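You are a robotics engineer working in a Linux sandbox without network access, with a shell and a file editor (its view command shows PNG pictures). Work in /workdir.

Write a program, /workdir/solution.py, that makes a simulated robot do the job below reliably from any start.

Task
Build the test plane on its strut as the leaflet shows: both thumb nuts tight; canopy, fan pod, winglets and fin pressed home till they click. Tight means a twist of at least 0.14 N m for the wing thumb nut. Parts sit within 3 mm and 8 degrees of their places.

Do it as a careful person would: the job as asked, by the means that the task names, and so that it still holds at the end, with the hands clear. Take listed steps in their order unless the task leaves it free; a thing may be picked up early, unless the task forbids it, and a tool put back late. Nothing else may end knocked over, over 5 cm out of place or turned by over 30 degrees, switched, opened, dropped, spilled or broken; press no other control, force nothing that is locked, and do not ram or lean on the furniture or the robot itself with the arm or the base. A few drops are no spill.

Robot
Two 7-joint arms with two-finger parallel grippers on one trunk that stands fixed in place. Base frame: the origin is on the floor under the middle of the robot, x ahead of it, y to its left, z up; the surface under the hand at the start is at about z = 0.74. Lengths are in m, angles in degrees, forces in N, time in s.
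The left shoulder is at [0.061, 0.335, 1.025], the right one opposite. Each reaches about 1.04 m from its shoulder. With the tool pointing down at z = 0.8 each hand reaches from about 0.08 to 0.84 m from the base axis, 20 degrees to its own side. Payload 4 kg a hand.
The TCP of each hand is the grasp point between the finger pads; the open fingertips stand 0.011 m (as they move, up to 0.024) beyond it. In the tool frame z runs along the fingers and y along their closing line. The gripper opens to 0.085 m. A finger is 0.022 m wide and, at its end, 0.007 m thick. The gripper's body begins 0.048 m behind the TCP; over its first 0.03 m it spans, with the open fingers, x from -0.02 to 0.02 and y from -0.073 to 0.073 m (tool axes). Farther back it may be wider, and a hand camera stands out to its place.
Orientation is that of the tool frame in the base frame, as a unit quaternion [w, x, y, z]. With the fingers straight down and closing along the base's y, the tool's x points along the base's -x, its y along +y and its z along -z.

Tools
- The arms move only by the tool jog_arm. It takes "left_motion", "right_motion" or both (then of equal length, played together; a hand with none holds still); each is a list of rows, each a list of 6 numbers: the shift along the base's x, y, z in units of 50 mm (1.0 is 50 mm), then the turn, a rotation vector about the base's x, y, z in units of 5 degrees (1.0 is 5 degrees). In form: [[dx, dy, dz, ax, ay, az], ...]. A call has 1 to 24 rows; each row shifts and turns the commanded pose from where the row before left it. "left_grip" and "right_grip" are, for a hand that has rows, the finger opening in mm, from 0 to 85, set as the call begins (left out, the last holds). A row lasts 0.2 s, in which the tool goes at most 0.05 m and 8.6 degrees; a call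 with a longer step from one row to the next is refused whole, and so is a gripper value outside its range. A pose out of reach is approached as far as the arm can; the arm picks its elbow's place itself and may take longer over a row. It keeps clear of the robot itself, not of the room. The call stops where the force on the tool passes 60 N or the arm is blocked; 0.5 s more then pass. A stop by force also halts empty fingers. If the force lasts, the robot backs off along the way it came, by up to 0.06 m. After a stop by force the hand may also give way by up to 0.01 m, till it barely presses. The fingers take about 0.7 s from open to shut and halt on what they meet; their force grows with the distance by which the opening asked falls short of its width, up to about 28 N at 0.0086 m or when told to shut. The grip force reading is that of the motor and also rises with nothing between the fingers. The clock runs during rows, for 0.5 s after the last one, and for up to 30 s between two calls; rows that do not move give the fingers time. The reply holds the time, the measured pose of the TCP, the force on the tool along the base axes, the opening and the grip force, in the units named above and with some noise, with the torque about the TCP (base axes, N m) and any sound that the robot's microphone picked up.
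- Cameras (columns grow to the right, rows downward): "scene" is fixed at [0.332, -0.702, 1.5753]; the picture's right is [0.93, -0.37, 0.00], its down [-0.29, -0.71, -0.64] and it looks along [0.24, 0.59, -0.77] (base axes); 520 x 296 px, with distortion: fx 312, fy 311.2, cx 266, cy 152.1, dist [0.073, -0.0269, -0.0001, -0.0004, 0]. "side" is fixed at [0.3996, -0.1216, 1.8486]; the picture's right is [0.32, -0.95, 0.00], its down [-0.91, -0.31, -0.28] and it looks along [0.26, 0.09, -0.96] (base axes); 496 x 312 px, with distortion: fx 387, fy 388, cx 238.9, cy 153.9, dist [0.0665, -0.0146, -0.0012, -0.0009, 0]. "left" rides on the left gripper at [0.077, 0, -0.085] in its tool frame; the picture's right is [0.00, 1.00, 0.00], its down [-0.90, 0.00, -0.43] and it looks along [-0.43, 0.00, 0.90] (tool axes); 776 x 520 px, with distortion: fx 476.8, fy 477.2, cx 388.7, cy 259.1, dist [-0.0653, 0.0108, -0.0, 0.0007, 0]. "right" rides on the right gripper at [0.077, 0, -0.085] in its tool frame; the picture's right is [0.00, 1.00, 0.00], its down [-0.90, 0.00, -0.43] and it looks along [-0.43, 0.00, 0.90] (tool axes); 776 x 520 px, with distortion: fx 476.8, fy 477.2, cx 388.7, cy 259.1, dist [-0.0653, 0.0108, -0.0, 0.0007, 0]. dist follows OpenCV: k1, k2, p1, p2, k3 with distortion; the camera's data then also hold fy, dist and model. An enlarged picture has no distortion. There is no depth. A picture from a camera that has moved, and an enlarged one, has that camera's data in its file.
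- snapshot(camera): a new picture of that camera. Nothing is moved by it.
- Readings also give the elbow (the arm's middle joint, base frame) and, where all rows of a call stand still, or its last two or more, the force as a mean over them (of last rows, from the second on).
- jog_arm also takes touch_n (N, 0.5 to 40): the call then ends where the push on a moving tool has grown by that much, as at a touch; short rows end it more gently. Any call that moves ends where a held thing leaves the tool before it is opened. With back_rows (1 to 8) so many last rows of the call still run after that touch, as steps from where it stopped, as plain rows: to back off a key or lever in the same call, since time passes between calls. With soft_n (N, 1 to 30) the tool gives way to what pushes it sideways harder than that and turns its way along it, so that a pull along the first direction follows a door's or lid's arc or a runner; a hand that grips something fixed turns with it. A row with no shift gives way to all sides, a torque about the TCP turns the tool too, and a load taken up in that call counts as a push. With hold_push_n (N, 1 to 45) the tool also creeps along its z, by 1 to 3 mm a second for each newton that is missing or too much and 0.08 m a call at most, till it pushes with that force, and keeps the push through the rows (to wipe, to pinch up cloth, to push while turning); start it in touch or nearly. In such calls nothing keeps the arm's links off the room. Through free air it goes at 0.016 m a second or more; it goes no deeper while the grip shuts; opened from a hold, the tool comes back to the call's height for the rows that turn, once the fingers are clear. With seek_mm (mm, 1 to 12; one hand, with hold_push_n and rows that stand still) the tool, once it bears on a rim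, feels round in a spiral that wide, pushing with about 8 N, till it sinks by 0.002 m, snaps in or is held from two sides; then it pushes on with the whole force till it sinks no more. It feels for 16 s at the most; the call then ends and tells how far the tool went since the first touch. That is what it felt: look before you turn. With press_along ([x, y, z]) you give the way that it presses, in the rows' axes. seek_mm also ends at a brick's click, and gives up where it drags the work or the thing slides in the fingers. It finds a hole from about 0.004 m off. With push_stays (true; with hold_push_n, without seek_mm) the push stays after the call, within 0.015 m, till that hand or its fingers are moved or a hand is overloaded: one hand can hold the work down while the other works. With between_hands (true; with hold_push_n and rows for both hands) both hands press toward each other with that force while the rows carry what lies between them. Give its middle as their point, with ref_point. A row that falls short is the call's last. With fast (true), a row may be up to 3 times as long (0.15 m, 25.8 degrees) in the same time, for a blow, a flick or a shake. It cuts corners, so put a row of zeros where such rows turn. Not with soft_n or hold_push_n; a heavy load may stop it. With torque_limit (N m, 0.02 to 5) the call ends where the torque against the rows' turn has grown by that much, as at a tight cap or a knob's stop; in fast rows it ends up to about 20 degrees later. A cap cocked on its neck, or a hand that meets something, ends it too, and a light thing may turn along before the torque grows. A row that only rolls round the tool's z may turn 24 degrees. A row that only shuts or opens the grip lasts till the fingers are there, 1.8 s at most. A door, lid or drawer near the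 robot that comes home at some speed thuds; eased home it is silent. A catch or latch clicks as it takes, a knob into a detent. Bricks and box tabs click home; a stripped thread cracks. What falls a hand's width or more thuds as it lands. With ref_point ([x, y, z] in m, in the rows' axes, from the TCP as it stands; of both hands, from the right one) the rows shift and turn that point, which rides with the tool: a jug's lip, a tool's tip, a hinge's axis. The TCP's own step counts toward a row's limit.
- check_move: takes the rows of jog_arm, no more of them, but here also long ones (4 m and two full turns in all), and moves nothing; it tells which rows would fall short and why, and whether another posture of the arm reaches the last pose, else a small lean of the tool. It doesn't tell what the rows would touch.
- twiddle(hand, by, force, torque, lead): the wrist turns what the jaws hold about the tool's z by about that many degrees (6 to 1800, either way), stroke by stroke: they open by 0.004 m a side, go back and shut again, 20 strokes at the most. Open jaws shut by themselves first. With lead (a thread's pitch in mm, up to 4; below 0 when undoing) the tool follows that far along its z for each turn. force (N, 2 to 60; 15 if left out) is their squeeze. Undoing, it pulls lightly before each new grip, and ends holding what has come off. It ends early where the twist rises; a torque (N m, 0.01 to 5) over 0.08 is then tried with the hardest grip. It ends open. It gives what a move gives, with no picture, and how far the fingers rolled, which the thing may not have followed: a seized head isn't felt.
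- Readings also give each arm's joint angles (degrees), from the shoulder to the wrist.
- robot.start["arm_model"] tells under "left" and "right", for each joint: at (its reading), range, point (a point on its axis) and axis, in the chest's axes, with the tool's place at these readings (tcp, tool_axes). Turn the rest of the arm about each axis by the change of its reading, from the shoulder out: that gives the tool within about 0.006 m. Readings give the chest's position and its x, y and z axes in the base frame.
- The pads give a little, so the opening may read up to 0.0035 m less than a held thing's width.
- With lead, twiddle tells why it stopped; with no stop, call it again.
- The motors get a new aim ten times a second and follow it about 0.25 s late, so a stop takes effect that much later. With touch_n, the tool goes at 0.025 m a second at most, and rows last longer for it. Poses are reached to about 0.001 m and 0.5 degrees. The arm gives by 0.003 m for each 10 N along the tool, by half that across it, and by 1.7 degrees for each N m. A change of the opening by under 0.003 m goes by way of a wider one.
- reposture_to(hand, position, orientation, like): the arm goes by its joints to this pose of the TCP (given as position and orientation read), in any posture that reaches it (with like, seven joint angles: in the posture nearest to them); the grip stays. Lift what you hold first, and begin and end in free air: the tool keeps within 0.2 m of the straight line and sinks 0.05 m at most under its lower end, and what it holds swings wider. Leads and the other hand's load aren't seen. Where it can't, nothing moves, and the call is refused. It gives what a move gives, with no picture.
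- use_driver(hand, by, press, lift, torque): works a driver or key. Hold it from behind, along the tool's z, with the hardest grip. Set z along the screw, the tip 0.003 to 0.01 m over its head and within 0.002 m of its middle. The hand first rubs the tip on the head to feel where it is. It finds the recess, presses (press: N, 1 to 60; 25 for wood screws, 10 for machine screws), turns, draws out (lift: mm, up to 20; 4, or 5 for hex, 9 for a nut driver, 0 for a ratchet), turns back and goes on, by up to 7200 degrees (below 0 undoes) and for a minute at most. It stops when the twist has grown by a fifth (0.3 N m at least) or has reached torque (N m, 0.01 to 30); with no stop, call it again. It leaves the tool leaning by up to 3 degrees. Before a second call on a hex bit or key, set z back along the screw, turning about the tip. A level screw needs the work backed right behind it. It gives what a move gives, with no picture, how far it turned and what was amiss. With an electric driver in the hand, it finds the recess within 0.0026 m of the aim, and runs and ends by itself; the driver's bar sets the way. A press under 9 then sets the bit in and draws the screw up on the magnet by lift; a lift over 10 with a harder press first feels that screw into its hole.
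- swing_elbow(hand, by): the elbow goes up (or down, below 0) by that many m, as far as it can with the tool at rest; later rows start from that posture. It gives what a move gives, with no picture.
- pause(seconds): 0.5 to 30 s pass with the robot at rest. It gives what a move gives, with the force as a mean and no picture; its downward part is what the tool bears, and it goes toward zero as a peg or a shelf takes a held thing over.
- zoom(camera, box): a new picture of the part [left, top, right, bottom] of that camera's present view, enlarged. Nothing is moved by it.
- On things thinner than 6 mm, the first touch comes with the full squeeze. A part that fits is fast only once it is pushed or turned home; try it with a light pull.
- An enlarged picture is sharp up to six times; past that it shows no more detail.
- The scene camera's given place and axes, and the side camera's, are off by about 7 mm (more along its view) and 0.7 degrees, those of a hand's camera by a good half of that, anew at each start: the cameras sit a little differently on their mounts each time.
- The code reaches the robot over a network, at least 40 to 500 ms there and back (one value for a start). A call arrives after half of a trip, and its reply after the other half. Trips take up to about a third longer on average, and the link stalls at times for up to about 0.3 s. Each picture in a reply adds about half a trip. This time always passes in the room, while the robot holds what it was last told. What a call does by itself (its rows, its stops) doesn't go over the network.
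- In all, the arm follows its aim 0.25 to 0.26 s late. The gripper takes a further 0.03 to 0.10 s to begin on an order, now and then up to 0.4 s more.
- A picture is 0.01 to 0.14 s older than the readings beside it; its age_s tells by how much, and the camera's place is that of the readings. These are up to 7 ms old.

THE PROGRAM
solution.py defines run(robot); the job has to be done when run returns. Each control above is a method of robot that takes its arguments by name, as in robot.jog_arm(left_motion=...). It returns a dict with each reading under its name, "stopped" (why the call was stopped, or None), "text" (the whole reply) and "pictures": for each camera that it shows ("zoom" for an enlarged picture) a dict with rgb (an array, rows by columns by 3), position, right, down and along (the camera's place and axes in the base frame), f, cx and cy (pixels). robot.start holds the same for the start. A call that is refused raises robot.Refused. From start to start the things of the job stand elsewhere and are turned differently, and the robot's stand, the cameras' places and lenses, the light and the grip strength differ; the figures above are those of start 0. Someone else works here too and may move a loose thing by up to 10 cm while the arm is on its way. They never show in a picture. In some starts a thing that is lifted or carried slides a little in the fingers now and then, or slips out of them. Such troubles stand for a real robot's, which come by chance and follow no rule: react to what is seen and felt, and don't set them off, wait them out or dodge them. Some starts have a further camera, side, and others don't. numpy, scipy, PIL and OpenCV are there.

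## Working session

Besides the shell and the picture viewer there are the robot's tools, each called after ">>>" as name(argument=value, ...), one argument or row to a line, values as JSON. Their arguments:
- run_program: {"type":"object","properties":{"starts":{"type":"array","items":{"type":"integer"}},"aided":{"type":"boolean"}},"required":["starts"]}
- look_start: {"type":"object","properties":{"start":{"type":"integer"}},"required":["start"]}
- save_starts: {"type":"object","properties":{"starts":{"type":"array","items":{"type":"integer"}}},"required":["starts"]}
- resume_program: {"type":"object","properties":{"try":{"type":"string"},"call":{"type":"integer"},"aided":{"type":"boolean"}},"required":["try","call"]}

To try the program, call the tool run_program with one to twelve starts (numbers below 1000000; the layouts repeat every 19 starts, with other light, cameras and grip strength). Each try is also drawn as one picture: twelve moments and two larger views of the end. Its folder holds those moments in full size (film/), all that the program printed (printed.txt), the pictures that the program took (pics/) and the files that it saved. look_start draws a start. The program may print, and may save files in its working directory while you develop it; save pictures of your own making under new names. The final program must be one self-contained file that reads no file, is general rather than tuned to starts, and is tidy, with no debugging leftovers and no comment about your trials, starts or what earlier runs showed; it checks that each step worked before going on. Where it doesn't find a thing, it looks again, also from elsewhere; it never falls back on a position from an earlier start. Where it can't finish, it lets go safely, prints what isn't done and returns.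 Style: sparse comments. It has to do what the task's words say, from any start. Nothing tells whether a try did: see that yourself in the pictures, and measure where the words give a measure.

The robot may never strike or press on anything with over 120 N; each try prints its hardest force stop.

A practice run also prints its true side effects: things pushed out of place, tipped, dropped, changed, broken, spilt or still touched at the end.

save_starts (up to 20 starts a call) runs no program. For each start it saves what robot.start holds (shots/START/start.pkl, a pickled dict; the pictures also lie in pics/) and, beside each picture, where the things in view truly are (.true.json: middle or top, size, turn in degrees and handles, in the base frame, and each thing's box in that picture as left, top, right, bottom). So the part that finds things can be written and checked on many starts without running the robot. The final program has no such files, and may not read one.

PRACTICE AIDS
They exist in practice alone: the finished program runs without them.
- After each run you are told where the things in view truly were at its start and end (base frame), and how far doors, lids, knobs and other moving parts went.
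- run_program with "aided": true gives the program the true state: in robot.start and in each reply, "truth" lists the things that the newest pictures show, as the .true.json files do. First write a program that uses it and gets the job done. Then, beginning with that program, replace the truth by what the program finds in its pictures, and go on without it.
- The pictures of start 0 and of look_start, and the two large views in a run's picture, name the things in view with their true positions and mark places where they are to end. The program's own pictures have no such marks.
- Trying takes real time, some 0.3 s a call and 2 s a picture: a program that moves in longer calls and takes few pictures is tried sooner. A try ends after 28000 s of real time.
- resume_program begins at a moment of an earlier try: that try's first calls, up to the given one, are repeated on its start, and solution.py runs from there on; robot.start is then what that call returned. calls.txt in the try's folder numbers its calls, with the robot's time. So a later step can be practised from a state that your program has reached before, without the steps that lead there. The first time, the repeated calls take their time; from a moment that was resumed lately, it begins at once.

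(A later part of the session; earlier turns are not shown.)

View /workdir/pics/m.png

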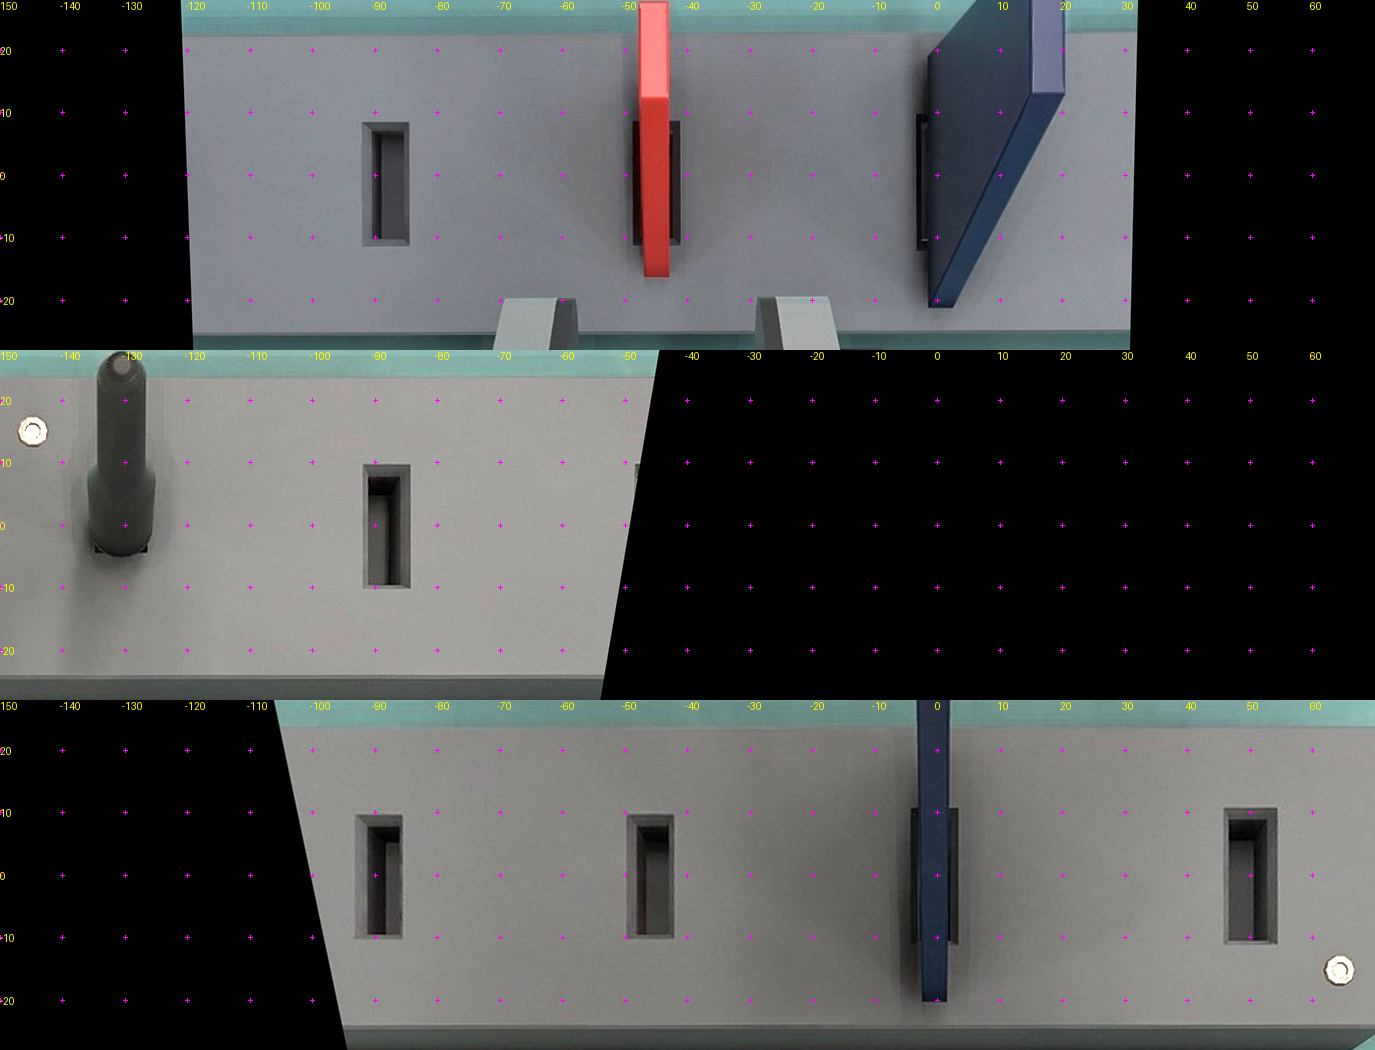

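```bash
cd /workdir && wc -l src/*.py && cat src/a_geometry.py src/b_shapes.py
```

```text
  225 src/a_geometry.py
  132 src/b_shapes.py
  238 src/c_vision.py
  209 src/d_hand.py
  263 src/e_scene.py
  350 src/f_plan.py
  422 src/g_build.py
 1839 total
"""Builds the test plane on its strut, step by step as the leaflet shows."""
import collections
import functools
import itertools

import cv2
import numpy as np
from scipy.spatial import ConvexHull
from scipy.spatial.transform import Rotation

MM, TABLE_Z = 0.001, 0.74
EX, EY, EZ = np.eye(3)
UPRIGHT = np.diag([1.0, -1.0, -1.0])


# ---------------------------------------------------------------- geometry

def cross(a, b):
    return np.array([a[1] * b[2] - a[2] * b[1], a[2] * b[0] - a[0] * b[2], a[0] * b[1] - a[1] * b[0]])


def turn(axis, degrees):
    return cv2.Rodrigues(np.radians(degrees) * np.asarray(axis, float))[0]


def rotvec(R):
    return Rotation.from_matrix(R).as_rotvec(degrees=True)


def norm(v):
    return np.sqrt(np.einsum("...i,...i", v, v))


def unit(v):
    return v / (norm(v)[..., None] + 1e-12)


def angle(a, b):
    return np.degrees(np.arctan2(norm(cross(a, b)), a @ b))


def swing(a, b):
    """The least turn that takes direction a to b."""
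    axis = cross(a, b)
    return turn(unit(axis if norm(axis) > 1e-9 else cross(a, EY + 0.01)), angle(a, b))


def heading(v):
    return np.degrees(np.arctan2(v[1], v[0]))


def within(points, low, high):
    inside = (points > low) & (points < high)
    return inside[:, 0] & inside[:, 1] & inside[:, 2]


def pose(p=(0, 0, 0), R=None):
    T = np.eye(4)
    T[:3, 3] = p
    if R is not None:
        T[:3, :3] = R
    return T


def inv(T):
    return pose(-T[:3, :3].T @ T[:3, 3], T[:3, :3].T)


def apply(T, points):
    return np.asarray(points) @ T[:3, :3].T + T[:3, 3]


def shifted(T, shift):
    return pose(shift) @ T


def turned(T, R, centre):
    return pose(centre, R) @ shifted(T, -centre)


def apart(A, B):
    """Distance and angle between two poses."""
    return norm(A[:3, 3] - B[:3, 3]), norm(rotvec(A[:3, :3] @ B[:3, :3].T))


class Solid:
    """The convex hull of points given in mm."""

    def __init__(self, points, colour="dark", edges=True):
        points = np.asarray(points, float) * MM
        self.hull = ConvexHull(points)
        self.corners = points[self.hull.vertices]
        self.planes = self.hull.equations[np.unique(self.hull.equations.round(5), axis=0, return_index=True)[1]]
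        self.colour, self.has_edges = colour, edges

    def edges(self):
        hull = self.hull
        for i, (face, others) in enumerate(zip(hull.simplices, hull.neighbors)):
            for k, j in enumerate(others):
                n1, n2 = hull.equations[i, :3], hull.equations[j, :3]
                if i < j and n1 @ n2 < 0.99999:
                    a, b = hull.points[np.delete(face, k)]
                    yield a, b, n1, n2, n1 @ n2 < 0.6

    def skin(self, gap):
        points = []
        for face in self.hull.points[self.hull.simplices]:
            sides = norm(face - np.roll(face, 1, 0))
            a, b, c = np.roll(face, 2 - sides.argmin(), 0)
            u, v = np.meshgrid(*(np.linspace(0, 1, int(1.5 * side / gap) + 2) for side in (sides.max(), sides.min())))
            points.append(a + np.outer(u, b - a) + np.outer(u * v, c - b))
        return np.vstack(points)


def box(x, y, z, colour="dark", edges=True):
    spans = [(-s, s) if np.isscalar(s) else s for s in (x, y, z)]
    return Solid(list(itertools.product(*spans)), colour, edges)


def ring(x, y, z, r, n=20):
    a = np.linspace(0, 2 * np.pi, n, endpoint=False)
    return np.c_[x + r * np.cos(a), y + r * np.sin(a), np.full(n, z)]


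def rod(x, y, rings, colour="dark", edges=True, n=20):
    return Solid(np.vstack([ring(x, y, z, r, n) for z, r in rings]), colour, edges)


def oblong(x, y, z, half_x, half_y, corner=0.0):
    if not corner:
        return np.array([[x + i * half_x, y + j * half_y, z] for i, j in ((1, 1), (-1, 1), (-1, -1), (1, -1))])
    points = []
    for k, centre in enumerate(oblong(x, y, z, half_x - corner, half_y - corner)):
        a = np.radians(90 * k + np.arange(0, 91, 30))
        points.append(centre + corner * np.c_[np.cos(a), np.sin(a), 0 * a])
    return np.vstack(points)


class Shape:
    """Convex solids, and marks: closed outlines that face along a normal."""

    def __init__(self, solids, marks=(), gap=1.5):
        self.solids = solids
        lines = [e for s in solids if s.has_edges for e in s.edges()]
        for outline, normal in marks:
            outline = np.asarray(outline) * MM
            lines += [(a, b, normal, normal, True) for a, b in zip(outline, np.roll(outline, 1, 0))]
        rows = []
        for a, b, n1, n2, sharp in lines:
            n = max(1, int(norm(b - a) / (gap * MM)))
            at = a + np.outer((np.arange(n) + 0.5) / n, b - a)
            rows.append(np.c_[at, np.tile(np.r_[unit(b - a), n1, n2, sharp], (n, 1))])
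        rows = np.vstack(rows) if rows else np.zeros((0, 13))
        self.at, self.along, self.n1, self.n2 = (rows[:, i:i + 3] for i in (0, 3, 6, 9))
        self.sharp = rows[:, 12] > 0
        self.corners = np.vstack([s.corners for s in solids])
        self.middle = (self.corners.min(0) + self.corners.max(0)) / 2
        self.radius = norm(self.corners - self.middle).max()
        self.centres = np.array([(s.corners.min(0) + s.corners.max(0)) / 2 for s in solids])
        self.radii = np.array([norm(s.corners - c).max() for s, c in zip(solids, self.centres)])

    def skin(self):
        gap = 3 * MM
        points = np.vstack([self.corners] + [s.skin(gap) for s in self.solids])
        return points[np.unique(np.floor(points / gap) @ [1, 1e3, 1e6], return_index=True)[1]]

    def sample(self):
        return np.vstack([self.corners, self.skin[::len(self.skin) // 1500 + 1]])

    def rests(self):
        """The directions that point up when it lies on a table, the steadiest first."""
        centre = np.average([s.corners.mean(0) for s in self.solids], 0, [s.hull.volume for s in self.solids])
        hull, found = ConvexHull(self.corners), {}
        for face, plane in zip(hull.points[hull.simplices], hull.equations):
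            sides = np.cross(np.roll(face, 1, 0) - face, centre - face) @ plane[:3]
            if sides.min() > -1e-9 or sides.max() < 1e-9:
                found[tuple(plane[:3].round(2))] = -plane[:3] @ centre - plane[3], -plane[:3]
        return [up for _, up in sorted(found.values(), key=lambda rest: rest[0])[:8]]

    def resting(self, up, yaw, point, level):
        """The pose in which it lies on that level with its middle over the point."""
        R = turn(EZ, yaw) @ swing(up, EZ)
        return pose(np.r_[(point - R @ self.middle)[:2], level - (self.corners @ up).min()], R)

    def landed(self, T, up):
        """The pose after it has settled on the table from T, with `up` upwards."""
        T = turned(T, swing(T[:3, :3] @ up, EZ), apply(T, self.middle))
        return shifted(T, EZ * (TABLE_Z - apply(T, self.corners)[:, 2].min()))

    def hides(self, points, eye, grow=-0.3 * MM):
        """Which of the points are hidden from the eye (all in the shape's own frame)."""
        hidden = np.zeros(len(points), bool)
        way = eye - points
        to = self.centres[:, None] - points
        nearest = np.clip((to * way).sum(2) / (way ** 2).sum(1), 0, 1)
        passing = norm(nearest[..., None] * way - to) < self.radii[:, None] + abs(grow)
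        for i in np.flatnonzero(passing.any(1)):
            solid, near = self.solids[i], np.flatnonzero(passing[i] & ~hidden)
            height = points[near] @ solid.planes[:, :3].T + solid.planes[:, 3] - grow
            rate = way[near] @ solid.planes[:, :3].T
            t = -height / np.where(np.abs(rate) < 1e-12, 1e-12, rate)
            enter = np.where(rate < 0, t, 0).max(1)
            leave = np.where(rate >= 0, t, 1).min(1)
            hidden[near] |= np.maximum(enter, 0) < leave
        return hidden

    def seen_edges(self, eye):
        way = unit(eye - self.at)
        f1, f2 = (self.n1 * way).sum(1), (self.n2 * way).sum(1)
        keep = np.flatnonzero((f1 * f2 < 0) | (self.sharp & (f1 > 0.05) & (f2 > 0.05)))
        return keep[~self.hides(self.at[keep], eye)]


def joined(things, origin):
    """Several shapes at their poses as one, in the frame `origin`."""
    things = [(shape, inv(origin) @ T) for shape, T in things]
    whole = Shape([Solid(apply(T, s.corners) / MM, s.colour, False) for shape, T in things for s in shape.solids])
    whole.at = np.vstack([apply(T, shape.at) for shape, T in things])
    whole.along, whole.n1, whole.n2 = (np.vstack([getattr(shape, name) @ T[:3, :3].T for shape, T in things])
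                                       for name in ("along", "n1", "n2"))
    whole.sharp = np.concatenate([shape.sharp for shape, _ in things])
    return whole


# ------------------------------------------------- the kit, in mm, x forward

def blade(outline, half, colour, edges=True):
    return Solid([(x, s * half, z) for x, z in outline for s in (1, -1)], colour, edges)


def tube(x0, x1, z, r, colour, edges=True):
    return Solid([(x, a, z + b) for a, b, _ in ring(0, 0, 0, r, 24) for x in (x0, x1)], colour, edges)


def brick(half_x, half_y, height, corner, colour):
    return Shape([Solid(np.vstack([oblong(0, 0, z, half_x, half_y, corner) for z in (0, height)]), colour)])


def fuselage_shape():
    def rib(x, half, top, depth):
        return [(x, s * half * w, top - depth * d) for s in (1, -1) for w, d in ((0.8, 0), (1, 0.3), (1, 0.7), (0.6, 1))]

    body = (rib(-128, 9.5, 0, 15) + rib(-90, 17, 0, 26) + rib(-35, 24, 0, 36) + rib(138, 24, 0, 36)
            + rib(154, 20.5, -2, 31) + rib(166, 12, -6, 22))
    solids = [Solid(body, "white", False), Solid(rib(166, 12, -6, 22) + rib(177, 2, -15, 4), "orange", False),
              tube(-161, -128, -7, 5, "dark", False), box((-200.6, -160.9), 21.9, (-13.5, 0), "dark"),
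              box((46.2, 139.9), 15.9, (0, 5.3), "wood"), box(60.2, 34.5, (-80, -74), "white", False),
              box(20, 7, (-74, -30), "white", False)]
    for s in (1, -1):
        solids += [box(24, sorted((s * 20.9, s * 48.1)), (-6, 0.01), "white"),
                   rod(STUD_X, s * STUD_Y, [(0, 2), (21, 2)], "white", False, 8),
                   rod(TAIL_X, s * 16, [(0, 2), (4, 2), (8, 0.8)], "white", False, 8)]
    holes = [(-56.35, 0, 0, 12, 6.1), (-92.4, 0, 0, 12, 6.1), (-117.5, 0, 0, 3, 3), (58.8, 0, 5.3, 7.35, 12.3),
             (93.05, 0, 5.3, 22.5, 11.8), (127.35, 0, 5.3, 7.3, 11.3), (TAIL_X, 0, 0, 10, 2.2)]
    return Shape(solids, [(oblong(*h), EZ) for h in holes], 2)


def wing_shape():
    def rib(y, front, back, thick):
        foil = (0, .3), (.03, 0), (1, 0), (1, .08), (.7, .6), (.45, .93), (.3, 1), (.15, .88), (.05, .62)
        return [(front + (back - front) * u, y, thick * v) for u, v in foil]

    root, band, tip = (25.1, -33.2, 7.9), (19.4, -28.6, 7.5), (17.3, -26.9, 7.3)
    solids = [Solid(rib(50, *root) + rib(-50, *root) + rib(112, *band) + rib(-112, *band), "white"),
              Solid(np.r_[oblong(-2.2, 0, 22.6, 20, 9, 3), oblong(-2.2, 0, 2, 21, 9.5, 3)], "white")]
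    marks = [(oblong(-2.1, 0, 22.6, 10, 2.8), EZ)]
    for s in (1, -1):
        solids += [Solid(rib(s * 112, *band) + rib(s * 135.2, *tip), "orange"),
                   box((-25.9, 16), sorted((s * 135.2, s * 147.2)), (0, 10.7), "orange")]
        marks += [(oblong(-4.1, s * 141.2, 10.7, 8.9, 2.6), EZ), (ring(0, s * STUD_Y, 9.2, 8.7), EZ),
                  (ring(0, s * STUD_Y, 9.2, 3, 12), EZ)]
    return Shape(solids, marks, 2)


def tailplane_shape():
    outline = (20.2, 22.1), (6.1, 62.3), (-18.1, 62.3), (-20.2, 22.1)
    plate = Solid([(x, s * y, z) for x, y in outline for s in (1, -1) for z in (0, 4.5)], "orange")
    return Shape([plate], [(oblong(0, 0, 4.5, 9.3, 2.2), EZ)] + [(ring(0, y, 4.5, 2.3, 12), EZ) for y in (16, -16)])


def canopy_shape():
    front = (0, 50.4, 18.8), (8, 50.4, 18.8), (15.5, 47.4, 18.4), (20.4, 40.6, 16.3), (23, 30, 7)
    rear = (0, 50.4, 18.8), (16, 49.5, 18.8), (20.4, 44.7, 16.3), (23, 37, 7)
    levels = [oblong(s * x / 2, 0, z, x / 2, y, 5.4) for s, end in ((1, front), (-1, rear)) for z, x, y in end]
    return Shape([Solid(np.vstack(levels), "navy")])


def servo_shape():
    ears = [box(x, 5.9, (15, 17.1), "dark") for x in ((-16, -11.4), (11.4, 16))]
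    labels = [box(8, y, (4, 11), "yellow", False) for y in ((-5.9, -5.8), (5.8, 5.9))]
    return Shape(ears + labels + [box(11.4, 5.9, (0, 22.4), "dark"), rod(5.5, 0, [(22.4, 5.7), (28, 5.7)], "dark"),
                         rod(5.5, 0, [(28, 5.7), (29.5, 5.7)], "white")], gap=1)


def rack_shape():
    return Shape([box(24, (-152, 72), (0, 17), "dark")], [(oblong(0, 50.3, 17, 10, 3.5), EZ)], 2)


STUD_X, STUD_Y, TAIL_X = 3.8, 38.0, -180.75
DECK_HEIGHT, THREAD_PITCH = 80 * MM, 0.8 * MM
FUSELAGE, RACK = fuselage_shape(), rack_shape()
SHAPES = {
    "nose weight": brick(7, 11, 22, 0.3, "yellow"),
    "battery": brick(22, 11.5, 29.5, 1.5, "yellow"),
    "receiver": brick(7, 12, 29.6, 1.2, "green"),
    "servo": servo_shape(),
    "canopy": canopy_shape(),
    "tailplane": tailplane_shape(),
    "wing": wing_shape(),
    "thumb nut": Shape([rod(0, 0, [(3.5, 9.85), (11.6, 9.85)], "red", n=24), rod(0, 0, [(0, 6.2), (3.5, 6.2)], "red")],
                       [(ring(0, 0, 11.6, 2.9, 12), EZ)]),
    "winglet": Shape([blade([(-16, 6.3), (16, 6.3), (-7.8, 38.1), (-21.1, 38.1)], 2, "red"),
                      box(8, 2, (0, 6.3), "red")], gap=1),
    "fan pod": Shape([tube(-20, 14, 31, 15, "dark"), tube(14, 21.1, 31, 15.4, "orange"),
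                      box(13.7, 4.5, (10.4, 17), "dark"), box(9, 2.4, (0, 10.4), "dark")]),
    "aerial": Shape([rod(0, 0, [(9.6, 4.9), (24.5, 4.9), (29.3, 3.3)], "dark"),
                     rod(0, 0, [(29.3, 3.3), (54, 2.9), (56, 1.8)], "dark"),
                     rod(0, 0, [(0, 2.4), (9.6, 2.4)], "yellow")], gap=1),
    "fin": Shape([blade([(-20, 12.4), (20, 12.4), (-6, 68.5), (-24, 68.5)], 2, "navy"),
                  box(9, 2, (0, 12.4), "navy")], gap=1),
}


# ---------------------------------------------------------------- the hand

CAMERA_IN_TOOL = pose([0.0768, 0, -0.0843], turn(EY, -25.42) @ turn(EZ, 90))


def tip_beyond(opening):
    """How far the fingertips stand beyond the TCP (mm) at this opening (mm)."""
    return np.sqrt(57.15 ** 2 - (opening / 2 - 6) ** 2) - 32.4


@functools.cache
def gripper(opening, whole=True):
    """The fingers in the tool frame, with or without the wrist and camera behind them."""
    w, tip = opening / 2, tip_beyond(opening)
    elbow = 68 + w * 0.12, -62 - w * 0.55

    def link(half, *outline):
        return [Solid([(x, s * y, z) for y, z in outline for x in (half, -half)], edges=False) for s in (1, -1)]

    pad = [(x * a, u, tip - h) for a, h in ((7, 0), (9.8, 1.2), (11, 4), (11, 37.5)) for x in (1, -1) for u in (0, 6.7)]
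    solids = [Solid([(x, s * (w + u), z) for x, u, z in pad], edges=False) for s in (1, -1)]
    solids += link(13, (w + 6, tip - 6), (w + 12, tip - 6), (w + 14, tip - 12), (w + 14, tip - 40), (w + 6, tip - 40))
    solids += link(18, (w, tip - 38), (w + 14, tip - 38), (w + 32, tip - 45), (w + 33, tip - 56), elbow,
                   (elbow[0] - 6, elbow[1] - 10), (30, -100), (5, -85), (w - 1, tip - 50))
    if whole:
        camera = [(x, y, z) for x, z in ((63, -95), (89, -81), (100, -104), (73, -116), (38, -126), (38, -114))
                  for y in (21, -21)]
        solids += [box(19.5, 32, (-100, -49), edges=False), rod(0, 0, [(-98, 39), (-310, 44)], edges=False, n=12),
                   Solid(camera, edges=False), box((-57, 82), 47, (-168, -140), edges=False),
                   box((-56, -35), 20, (-120, -78), edges=False)]
    return Shape(solids)
```

```bash
cd /workdir && cat src/c_vision.py
```

```text
# ------------------------------------------------------------------ vision

# Log ratios red/green and green/blue against the mat, with their spreads.
COLOURS = {"mat": (0, 0, 0.07, 0.06), "white": (0.33, 0.02, 0.06, 0.05), "dark": (0.3, -0.03, 0.07, 0.06),
           "wood": (0.4, 0.21, 0.05, 0.06), "navy": (0.12, -0.3, 0.14, 0.08), "green": (-0.33, 0.32, 0.17, 0.09),
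           "red": (1.35, 0.09, 0.3, 0.09), "orange": (0.98, 0.62, 0.14, 0.16), "yellow": (0.45, 0.85, 0.13, 0.24)}
CODE = {name: i for i, name in enumerate(COLOURS)}
ALIKE = np.eye(len(COLOURS))
ALIKE[CODE["navy"], CODE["dark"]] = ALIKE[CODE["white"], CODE["dark"]] = ALIKE[CODE["wood"], CODE["white"]] = 0.4
BLANK = 255


class View:
    """A picture with its camera; `mount` is the correction to the camera's stated pose."""

    def __init__(self, picture, mount, blockers=()):
        axes = np.array([picture["right"], picture["down"], picture["along"]]).T
        self.stated = pose(picture["position"], Rotation.from_matrix(axes).as_matrix())
        self.f = np.array([picture["f"], picture.get("fy", picture["f"])])
        self.c = np.array([picture["cx"], picture["cy"]])
        self.dist = np.array(picture.get("dist", np.zeros(5)), float)
        self.rgb = picture["rgb"]
        self.size = np.array(self.rgb.shape[1::-1])
        self.mount, self.blockers = mount, list(blockers)
        self.nudge = np.zeros(3)
        self._tones = {}

    @property
    def T(self):
        return shifted(self.stated @ self.mount, self.nudge)

    def project(self, points):
        q = apply(inv(self.T), points)
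        n = q[..., :2] / np.maximum(q[..., 2:], 1e-3)
        x, y = np.clip(n[..., 0], -2, 2), np.clip(n[..., 1], -2, 2)
        k1, k2, p1, p2 = self.dist[:4]
        r2 = x * x + y * y
        k = 1 + k1 * np.minimum(r2, 1.5) + k2 * np.minimum(r2, 1.5) ** 2
        return np.stack([x * k + 2 * p1 * x * y + p2 * (r2 + 2 * x * x),
                         y * k + 2 * p2 * x * y + p1 * (r2 + 2 * y * y)], -1) * self.f + self.c

    def on_level(self, pixels, z):
        K = np.array([[self.f[0], 0, self.c[0]], [0, self.f[1], self.c[1]], [0, 0, 1]])
        n = cv2.undistortPoints(np.array(pixels, float).reshape(-1, 1, 2), K, self.dist)[:, 0]
        T = self.T
        rays = np.c_[n, np.ones(len(n))] @ T[:3, :3].T
        return T[:3, 3] + rays * ((z - T[2, 3]) / np.minimum(rays[:, 2], -1e-3))[:, None]

    def inside(self, pixels, border=2):
        return np.all((pixels >= border) & (pixels < self.size - 1 - border), axis=-1)

    def hidden(self, points, others=()):
        hidden = ~self.inside(self.project(points))
        for shape, T in self.blockers + list(others):
            back = inv(T)
            hidden |= shape.hides(apply(back, points), apply(back, self.T[:3, 3]), 0.3 * MM)
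        return hidden

    def tones(self, blur):
        """Log brightness and two colour contrasts, which shadows change little."""
        if blur not in self._tones:
            logs = np.log(cv2.GaussianBlur(self.rgb.astype(np.float32), (0, 0), blur) + 40)
            mix = np.array([[0.33, 0.33, 0.33], [1.0, -1.0, 0], [0.5, 0.5, -1.0]], np.float32)
            self._tones[blur] = logs @ mix.T
        return self._tones[blur]

    def colours(self):
        logs = np.log(cv2.GaussianBlur(self.rgb.astype(np.float32), (0, 0), 0.6) + 8)
        teal = (logs[..., 1] - logs[..., 0] > 0.15) & (np.abs(logs[..., 1] - logs[..., 2]) < 0.22)
        logs -= np.median(logs[teal], axis=0) if teal.mean() > 0.02 else np.log([85, 120, 118])
        a, b = logs[..., 0] - logs[..., 1], logs[..., 1] - logs[..., 2]
        codes = np.argmin([((a - a0) / sa) ** 2 + ((b - b0) / sb) ** 2 + 2 * np.log(sa * sb)
                           for a0, b0, sa, sb in COLOURS.values()], axis=0).astype(np.uint8)
        light = logs.mean(2)
        plain = (codes == CODE["white"]) | (codes == CODE["dark"]) | ((codes == CODE["mat"]) & (light < -1.15))
        codes[plain] = np.where(light > 0, CODE["white"], CODE["dark"])[plain]
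        return codes

    def paint(self, shape, T, canvas, origin=0):
        """Draws the shape's solids in their colour codes, the nearer over the farther."""
        eye = apply(inv(T), self.T[:3, 3])
        pixels = (8 * (self.project(apply(T, shape.corners)) - origin)).astype(np.int32)
        pieces = zip(shape.solids, np.split(pixels, np.cumsum([len(s.corners) for s in shape.solids])))
        for solid, corners in sorted(pieces, key=lambda piece: -norm(piece[0].corners.mean(0) - eye)):
            cv2.fillConvexPoly(canvas, cv2.convexHull(corners), CODE[solid.colour], shift=3)
        return canvas

    def uncovered(self, others):
        """The pixels that are hidden neither by the fingers nor by the other things."""
        canvas = np.full(self.rgb.shape[:2], BLANK, np.uint8)
        for shape, T in self.blockers:
            self.paint(shape, T, canvas)
        canvas = cv2.erode(canvas, np.ones((7, 7)))
        for shape, T in others:
            if apply(inv(self.T), T[:3, 3])[2] > 0:
                self.paint(shape, T, canvas)
        return cv2.erode(canvas, np.ones((5, 5))) == BLANK

    def patch(self, shape, T, free):
        """The shape drawn, the picture's colours and the free pixels, cut out with a border; and the cut's corner."""
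        pixels = self.project(apply(T, shape.corners))
        border = int(6 * MM * self.f[0] / norm(T[:3, 3] - self.T[:3, 3])) + 1
        x0, y0 = low = np.clip(pixels.min(0) - border, 0, self.size).astype(int)
        x1, y1 = np.clip(pixels.max(0) + border + 1, 0, self.size).astype(int)
        drawn = np.full((y1 - y0, x1 - x0), BLANK, np.uint8)
        if drawn.size:
            self.paint(shape, T, drawn, low)
        return drawn, self.colours[y0:y1, x0:x1], free[y0:y1, x0:x1], low, border


def likeness(sights, shape, T, on_mat=True):
    """How well the colours in (view, free pixels) pairs agree with the shape, 0 to 1, and the area seen of it."""
    odd = np.full(len(COLOURS), 0.5 * on_mat)
    odd[[CODE[s.colour] for s in shape.solids]], odd[CODE["mat"]] = on_mat, 0
    right, area, spilt = np.zeros(len(COLOURS)), np.zeros(len(COLOURS)), 0
    for view, free in sights:
        drawn, colours, free, _, border = view.patch(shape, T, free)
        inner = (drawn != BLANK) & free
        if inner.any():
            around = cv2.blur((drawn != BLANK).astype(np.float32), (2 * border - 1,) * 2) > 0.001
            pixel = (norm(T[:3, 3] - view.T[:3, 3]) / view.f[0]) ** 2
            right += np.bincount(drawn[inner], ALIKE[drawn[inner], colours[inner]], len(COLOURS)) * pixel
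            area += np.bincount(drawn[inner], None, len(COLOURS)) * pixel
            spilt += odd[colours[around & free & ~inner]].sum() * pixel
    worst = np.min((right + 15 * MM ** 2) / (0.4 * area + 15 * MM ** 2), initial=1)
    return worst * right.sum() / (area.sum() + spilt + 20 * MM ** 2), area.sum()


def blobs(view, free, colours, height, on_mat=True):
    """Connected patches of the colours: their areas, and their middles on the level of `height`."""
    mask = (np.isin(view.colours, [CODE[c] for c in colours]) & free).astype(np.uint8)
    mask = cv2.morphologyEx(cv2.morphologyEx(mask, cv2.MORPH_CLOSE, np.ones((3, 3))), cv2.MORPH_OPEN, np.ones((3, 3)))
    count, labels, stats, middles = cv2.connectedComponentsWithStats(mask)
    rim = cv2.dilate(labels.astype(np.float32), np.ones((9, 9))).astype(int) * (free & (labels == 0))
    green = np.bincount(rim[view.colours == CODE["mat"]], None, count) / (np.bincount(rim.ravel(), None, count) + 1)
    points = view.on_level(middles.clip(0, view.size), height)
    areas = stats[:, cv2.CC_STAT_AREA] * (norm(points - view.T[:3, 3]) / view.f[0]) ** 2
    return [(areas[i], points[i]) for i in range(1, count) if green[i] > 0.45 or not on_mat]


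def onto_blob(view, free, shape, T, colours, point):
    """Slides the shape over the table until what is visible of its colours has its middle at the point."""
    for _ in range(3):
        drawn, _, clear, origin, _ = view.patch(shape, T, free)
        rows, columns = np.nonzero(np.isin(drawn, [CODE[c] for c in colours]) & clear)
        if not len(rows):
            break
        shift = point - view.on_level(origin + [columns.mean(), rows.mean()], point[2])[0]
        T = shifted(T, shift)
        if norm(shift) < 3 * MM:
            break
    return T


def find_edges(view, shape, T, reach, others=()):
    """For the shape's visible edge points: the picture's edge nearest to each, across the edge."""
    eye = view.T[:3, 3]
    seen = shape.seen_edges(apply(inv(T), eye))
    seen = seen[~view.hidden(apply(T, shape.at[seen]), others)]
    at, along = apply(T, shape.at[seen]), shape.along[seen] @ T[:3, :3].T
    pixels = view.project(at)
    tangent = view.project(at + 0.1 * MM * along) - pixels
    scale = view.f[0] / norm(apply(T, shape.middle) - eye)
    keep = norm(tangent) > 0.025 * MM * scale
    seen, at, pixels, tangent = seen[keep], at[keep], pixels[keep], unit(tangent[keep])
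    if len(at) < 3:
        return None
    normal = tangent[:, ::-1] * [1, -1]
    span = max(reach * scale, 2.0)
    blur = 0.7 if span < 8 else 1.2 if span < 20 else 2.4
    step = max(0.5, span / 16)
    offsets = np.arange(-int(span / step) - 2, int(span / step) + 3) * step
    profile = 0
    for slide in (-1.5, 0, 1.5):
        grid = ((pixels + slide * blur * tangent)[:, None] + offsets[:, None] * normal[:, None]).astype(np.float32)
        profile = profile + cv2.remap(view.tones(blur), grid[..., 0], grid[..., 1], cv2.INTER_LINEAR,
                                      borderMode=cv2.BORDER_REPLICATE) / 3
    slope = norm(profile[:, 2:] - profile[:, :-2]) / (2 * step) * blur
    before, middle, after = slope[:, :-2], slope[:, 1:-1], slope[:, 2:]
    offsets = offsets[2:-2]
    merit = np.where((middle >= before) & (middle > after), np.sqrt(middle), 0) * np.exp(-0.7 * (offsets / span) ** 2)
    best = np.arange(len(at)), merit.argmax(1)
    bend = before[best] - 2 * middle[best] + after[best]
    offset = offsets[best[1]] + step * np.clip(0.5 * (before[best] - after[best]) / np.minimum(bend, -1e-9), -1, 1)
    strength = np.where(merit[best] > 0, np.clip((middle[best] - 0.006) / 0.03, 0, 1), 0)
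    return dict(seen=seen, at=at, pixels=pixels, normal=normal, offset=offset, strength=strength, scale=scale)


class Fit:
    def __init__(self, T, score, count, spread):
        self.T, self.score, self.count, self.spread = T, score, count, spread


def fit_edges(views, shape, T, slack, reaches, others=(), mount_slack=None, nudge=0.0):
    """Moves the shape onto the edges in the views. `slack` holds, column by column, the shifts and turns
    (m, rad) that may be expected. With `mount_slack`, the camera's mount is fitted as well."""
    slack = np.diag(slack) if np.ndim(slack) == 1 else slack
    k = slack.shape[1]
    total = np.zeros(k + 6 + 3 * len(views))
    for reach in reaches:
        found = [find_edges(v, shape, T, reach * MM, others) for v in views]
        centre = apply(T, shape.middle)
        rows = []
        for i, (view, e) in enumerate(zip(views, found)):
            if e is None:
                continue
            C = view.T
            J = np.stack([((view.project(e["at"] + 1e-4 * a) - e["pixels"]) * e["normal"]).sum(1) for a in np.eye(3)], 1)
            J /= 1e-4 * e["scale"]
            A = np.zeros((len(J), len(total)))
            A[:, :k] = np.c_[J, np.cross(e["at"] - centre, J)] @ slack
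            if mount_slack is not None:
                A[:, k:k + 6] = -np.c_[J @ C[:3, :3], np.cross(e["at"] - C[:3, 3], J) @ C[:3, :3]] * mount_slack
            A[:, k + 6 + 3 * i:k + 9 + 3 * i] = -J * nudge
            rows.append(np.c_[A, e["offset"] / e["scale"], e["strength"]])
        if not rows:
            return Fit(T, 0.0, 0, np.inf)
        rows = np.vstack(rows)
        A, r, strength = rows[:, :-2], rows[:, -2], rows[:, -1]
        step = np.zeros(len(total))
        for width in np.array([0.8, 0.5, 0.35, 0.3, 0.3]) * reach * MM:
            w = strength / (1 + ((r - A @ step) / width) ** 2) ** 2 / max(2 * width, 0.6 * MM) ** 2
            H = A.T @ (A * w[:, None]) + np.eye(len(total))
            step = np.linalg.solve(H, A.T @ (w * r) - total)
        total += step
        move = slack @ step[:k]
        T = shifted(turned(T, turn(move[3:], np.degrees(1)), centre), move[:3])
        if mount_slack is not None:
            move = step[k:k + 6] * mount_slack
            views[0].mount[:] = views[0].mount @ pose(move[:3], turn(move[3:], np.degrees(1)))
        for i, view in enumerate(views):
            view.nudge = view.nudge + nudge * step[k + 6 + 3 * i:k + 9 + 3 * i]
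    score = np.mean(np.minimum(1, 2 * strength) * np.exp(-0.5 * ((r - A @ step) / (0.4 * MM)) ** 2))
    spread = np.sqrt(np.diag(slack @ np.linalg.inv(H)[:k, :k] @ slack.T))
    return Fit(T, score, len(r), spread)
```

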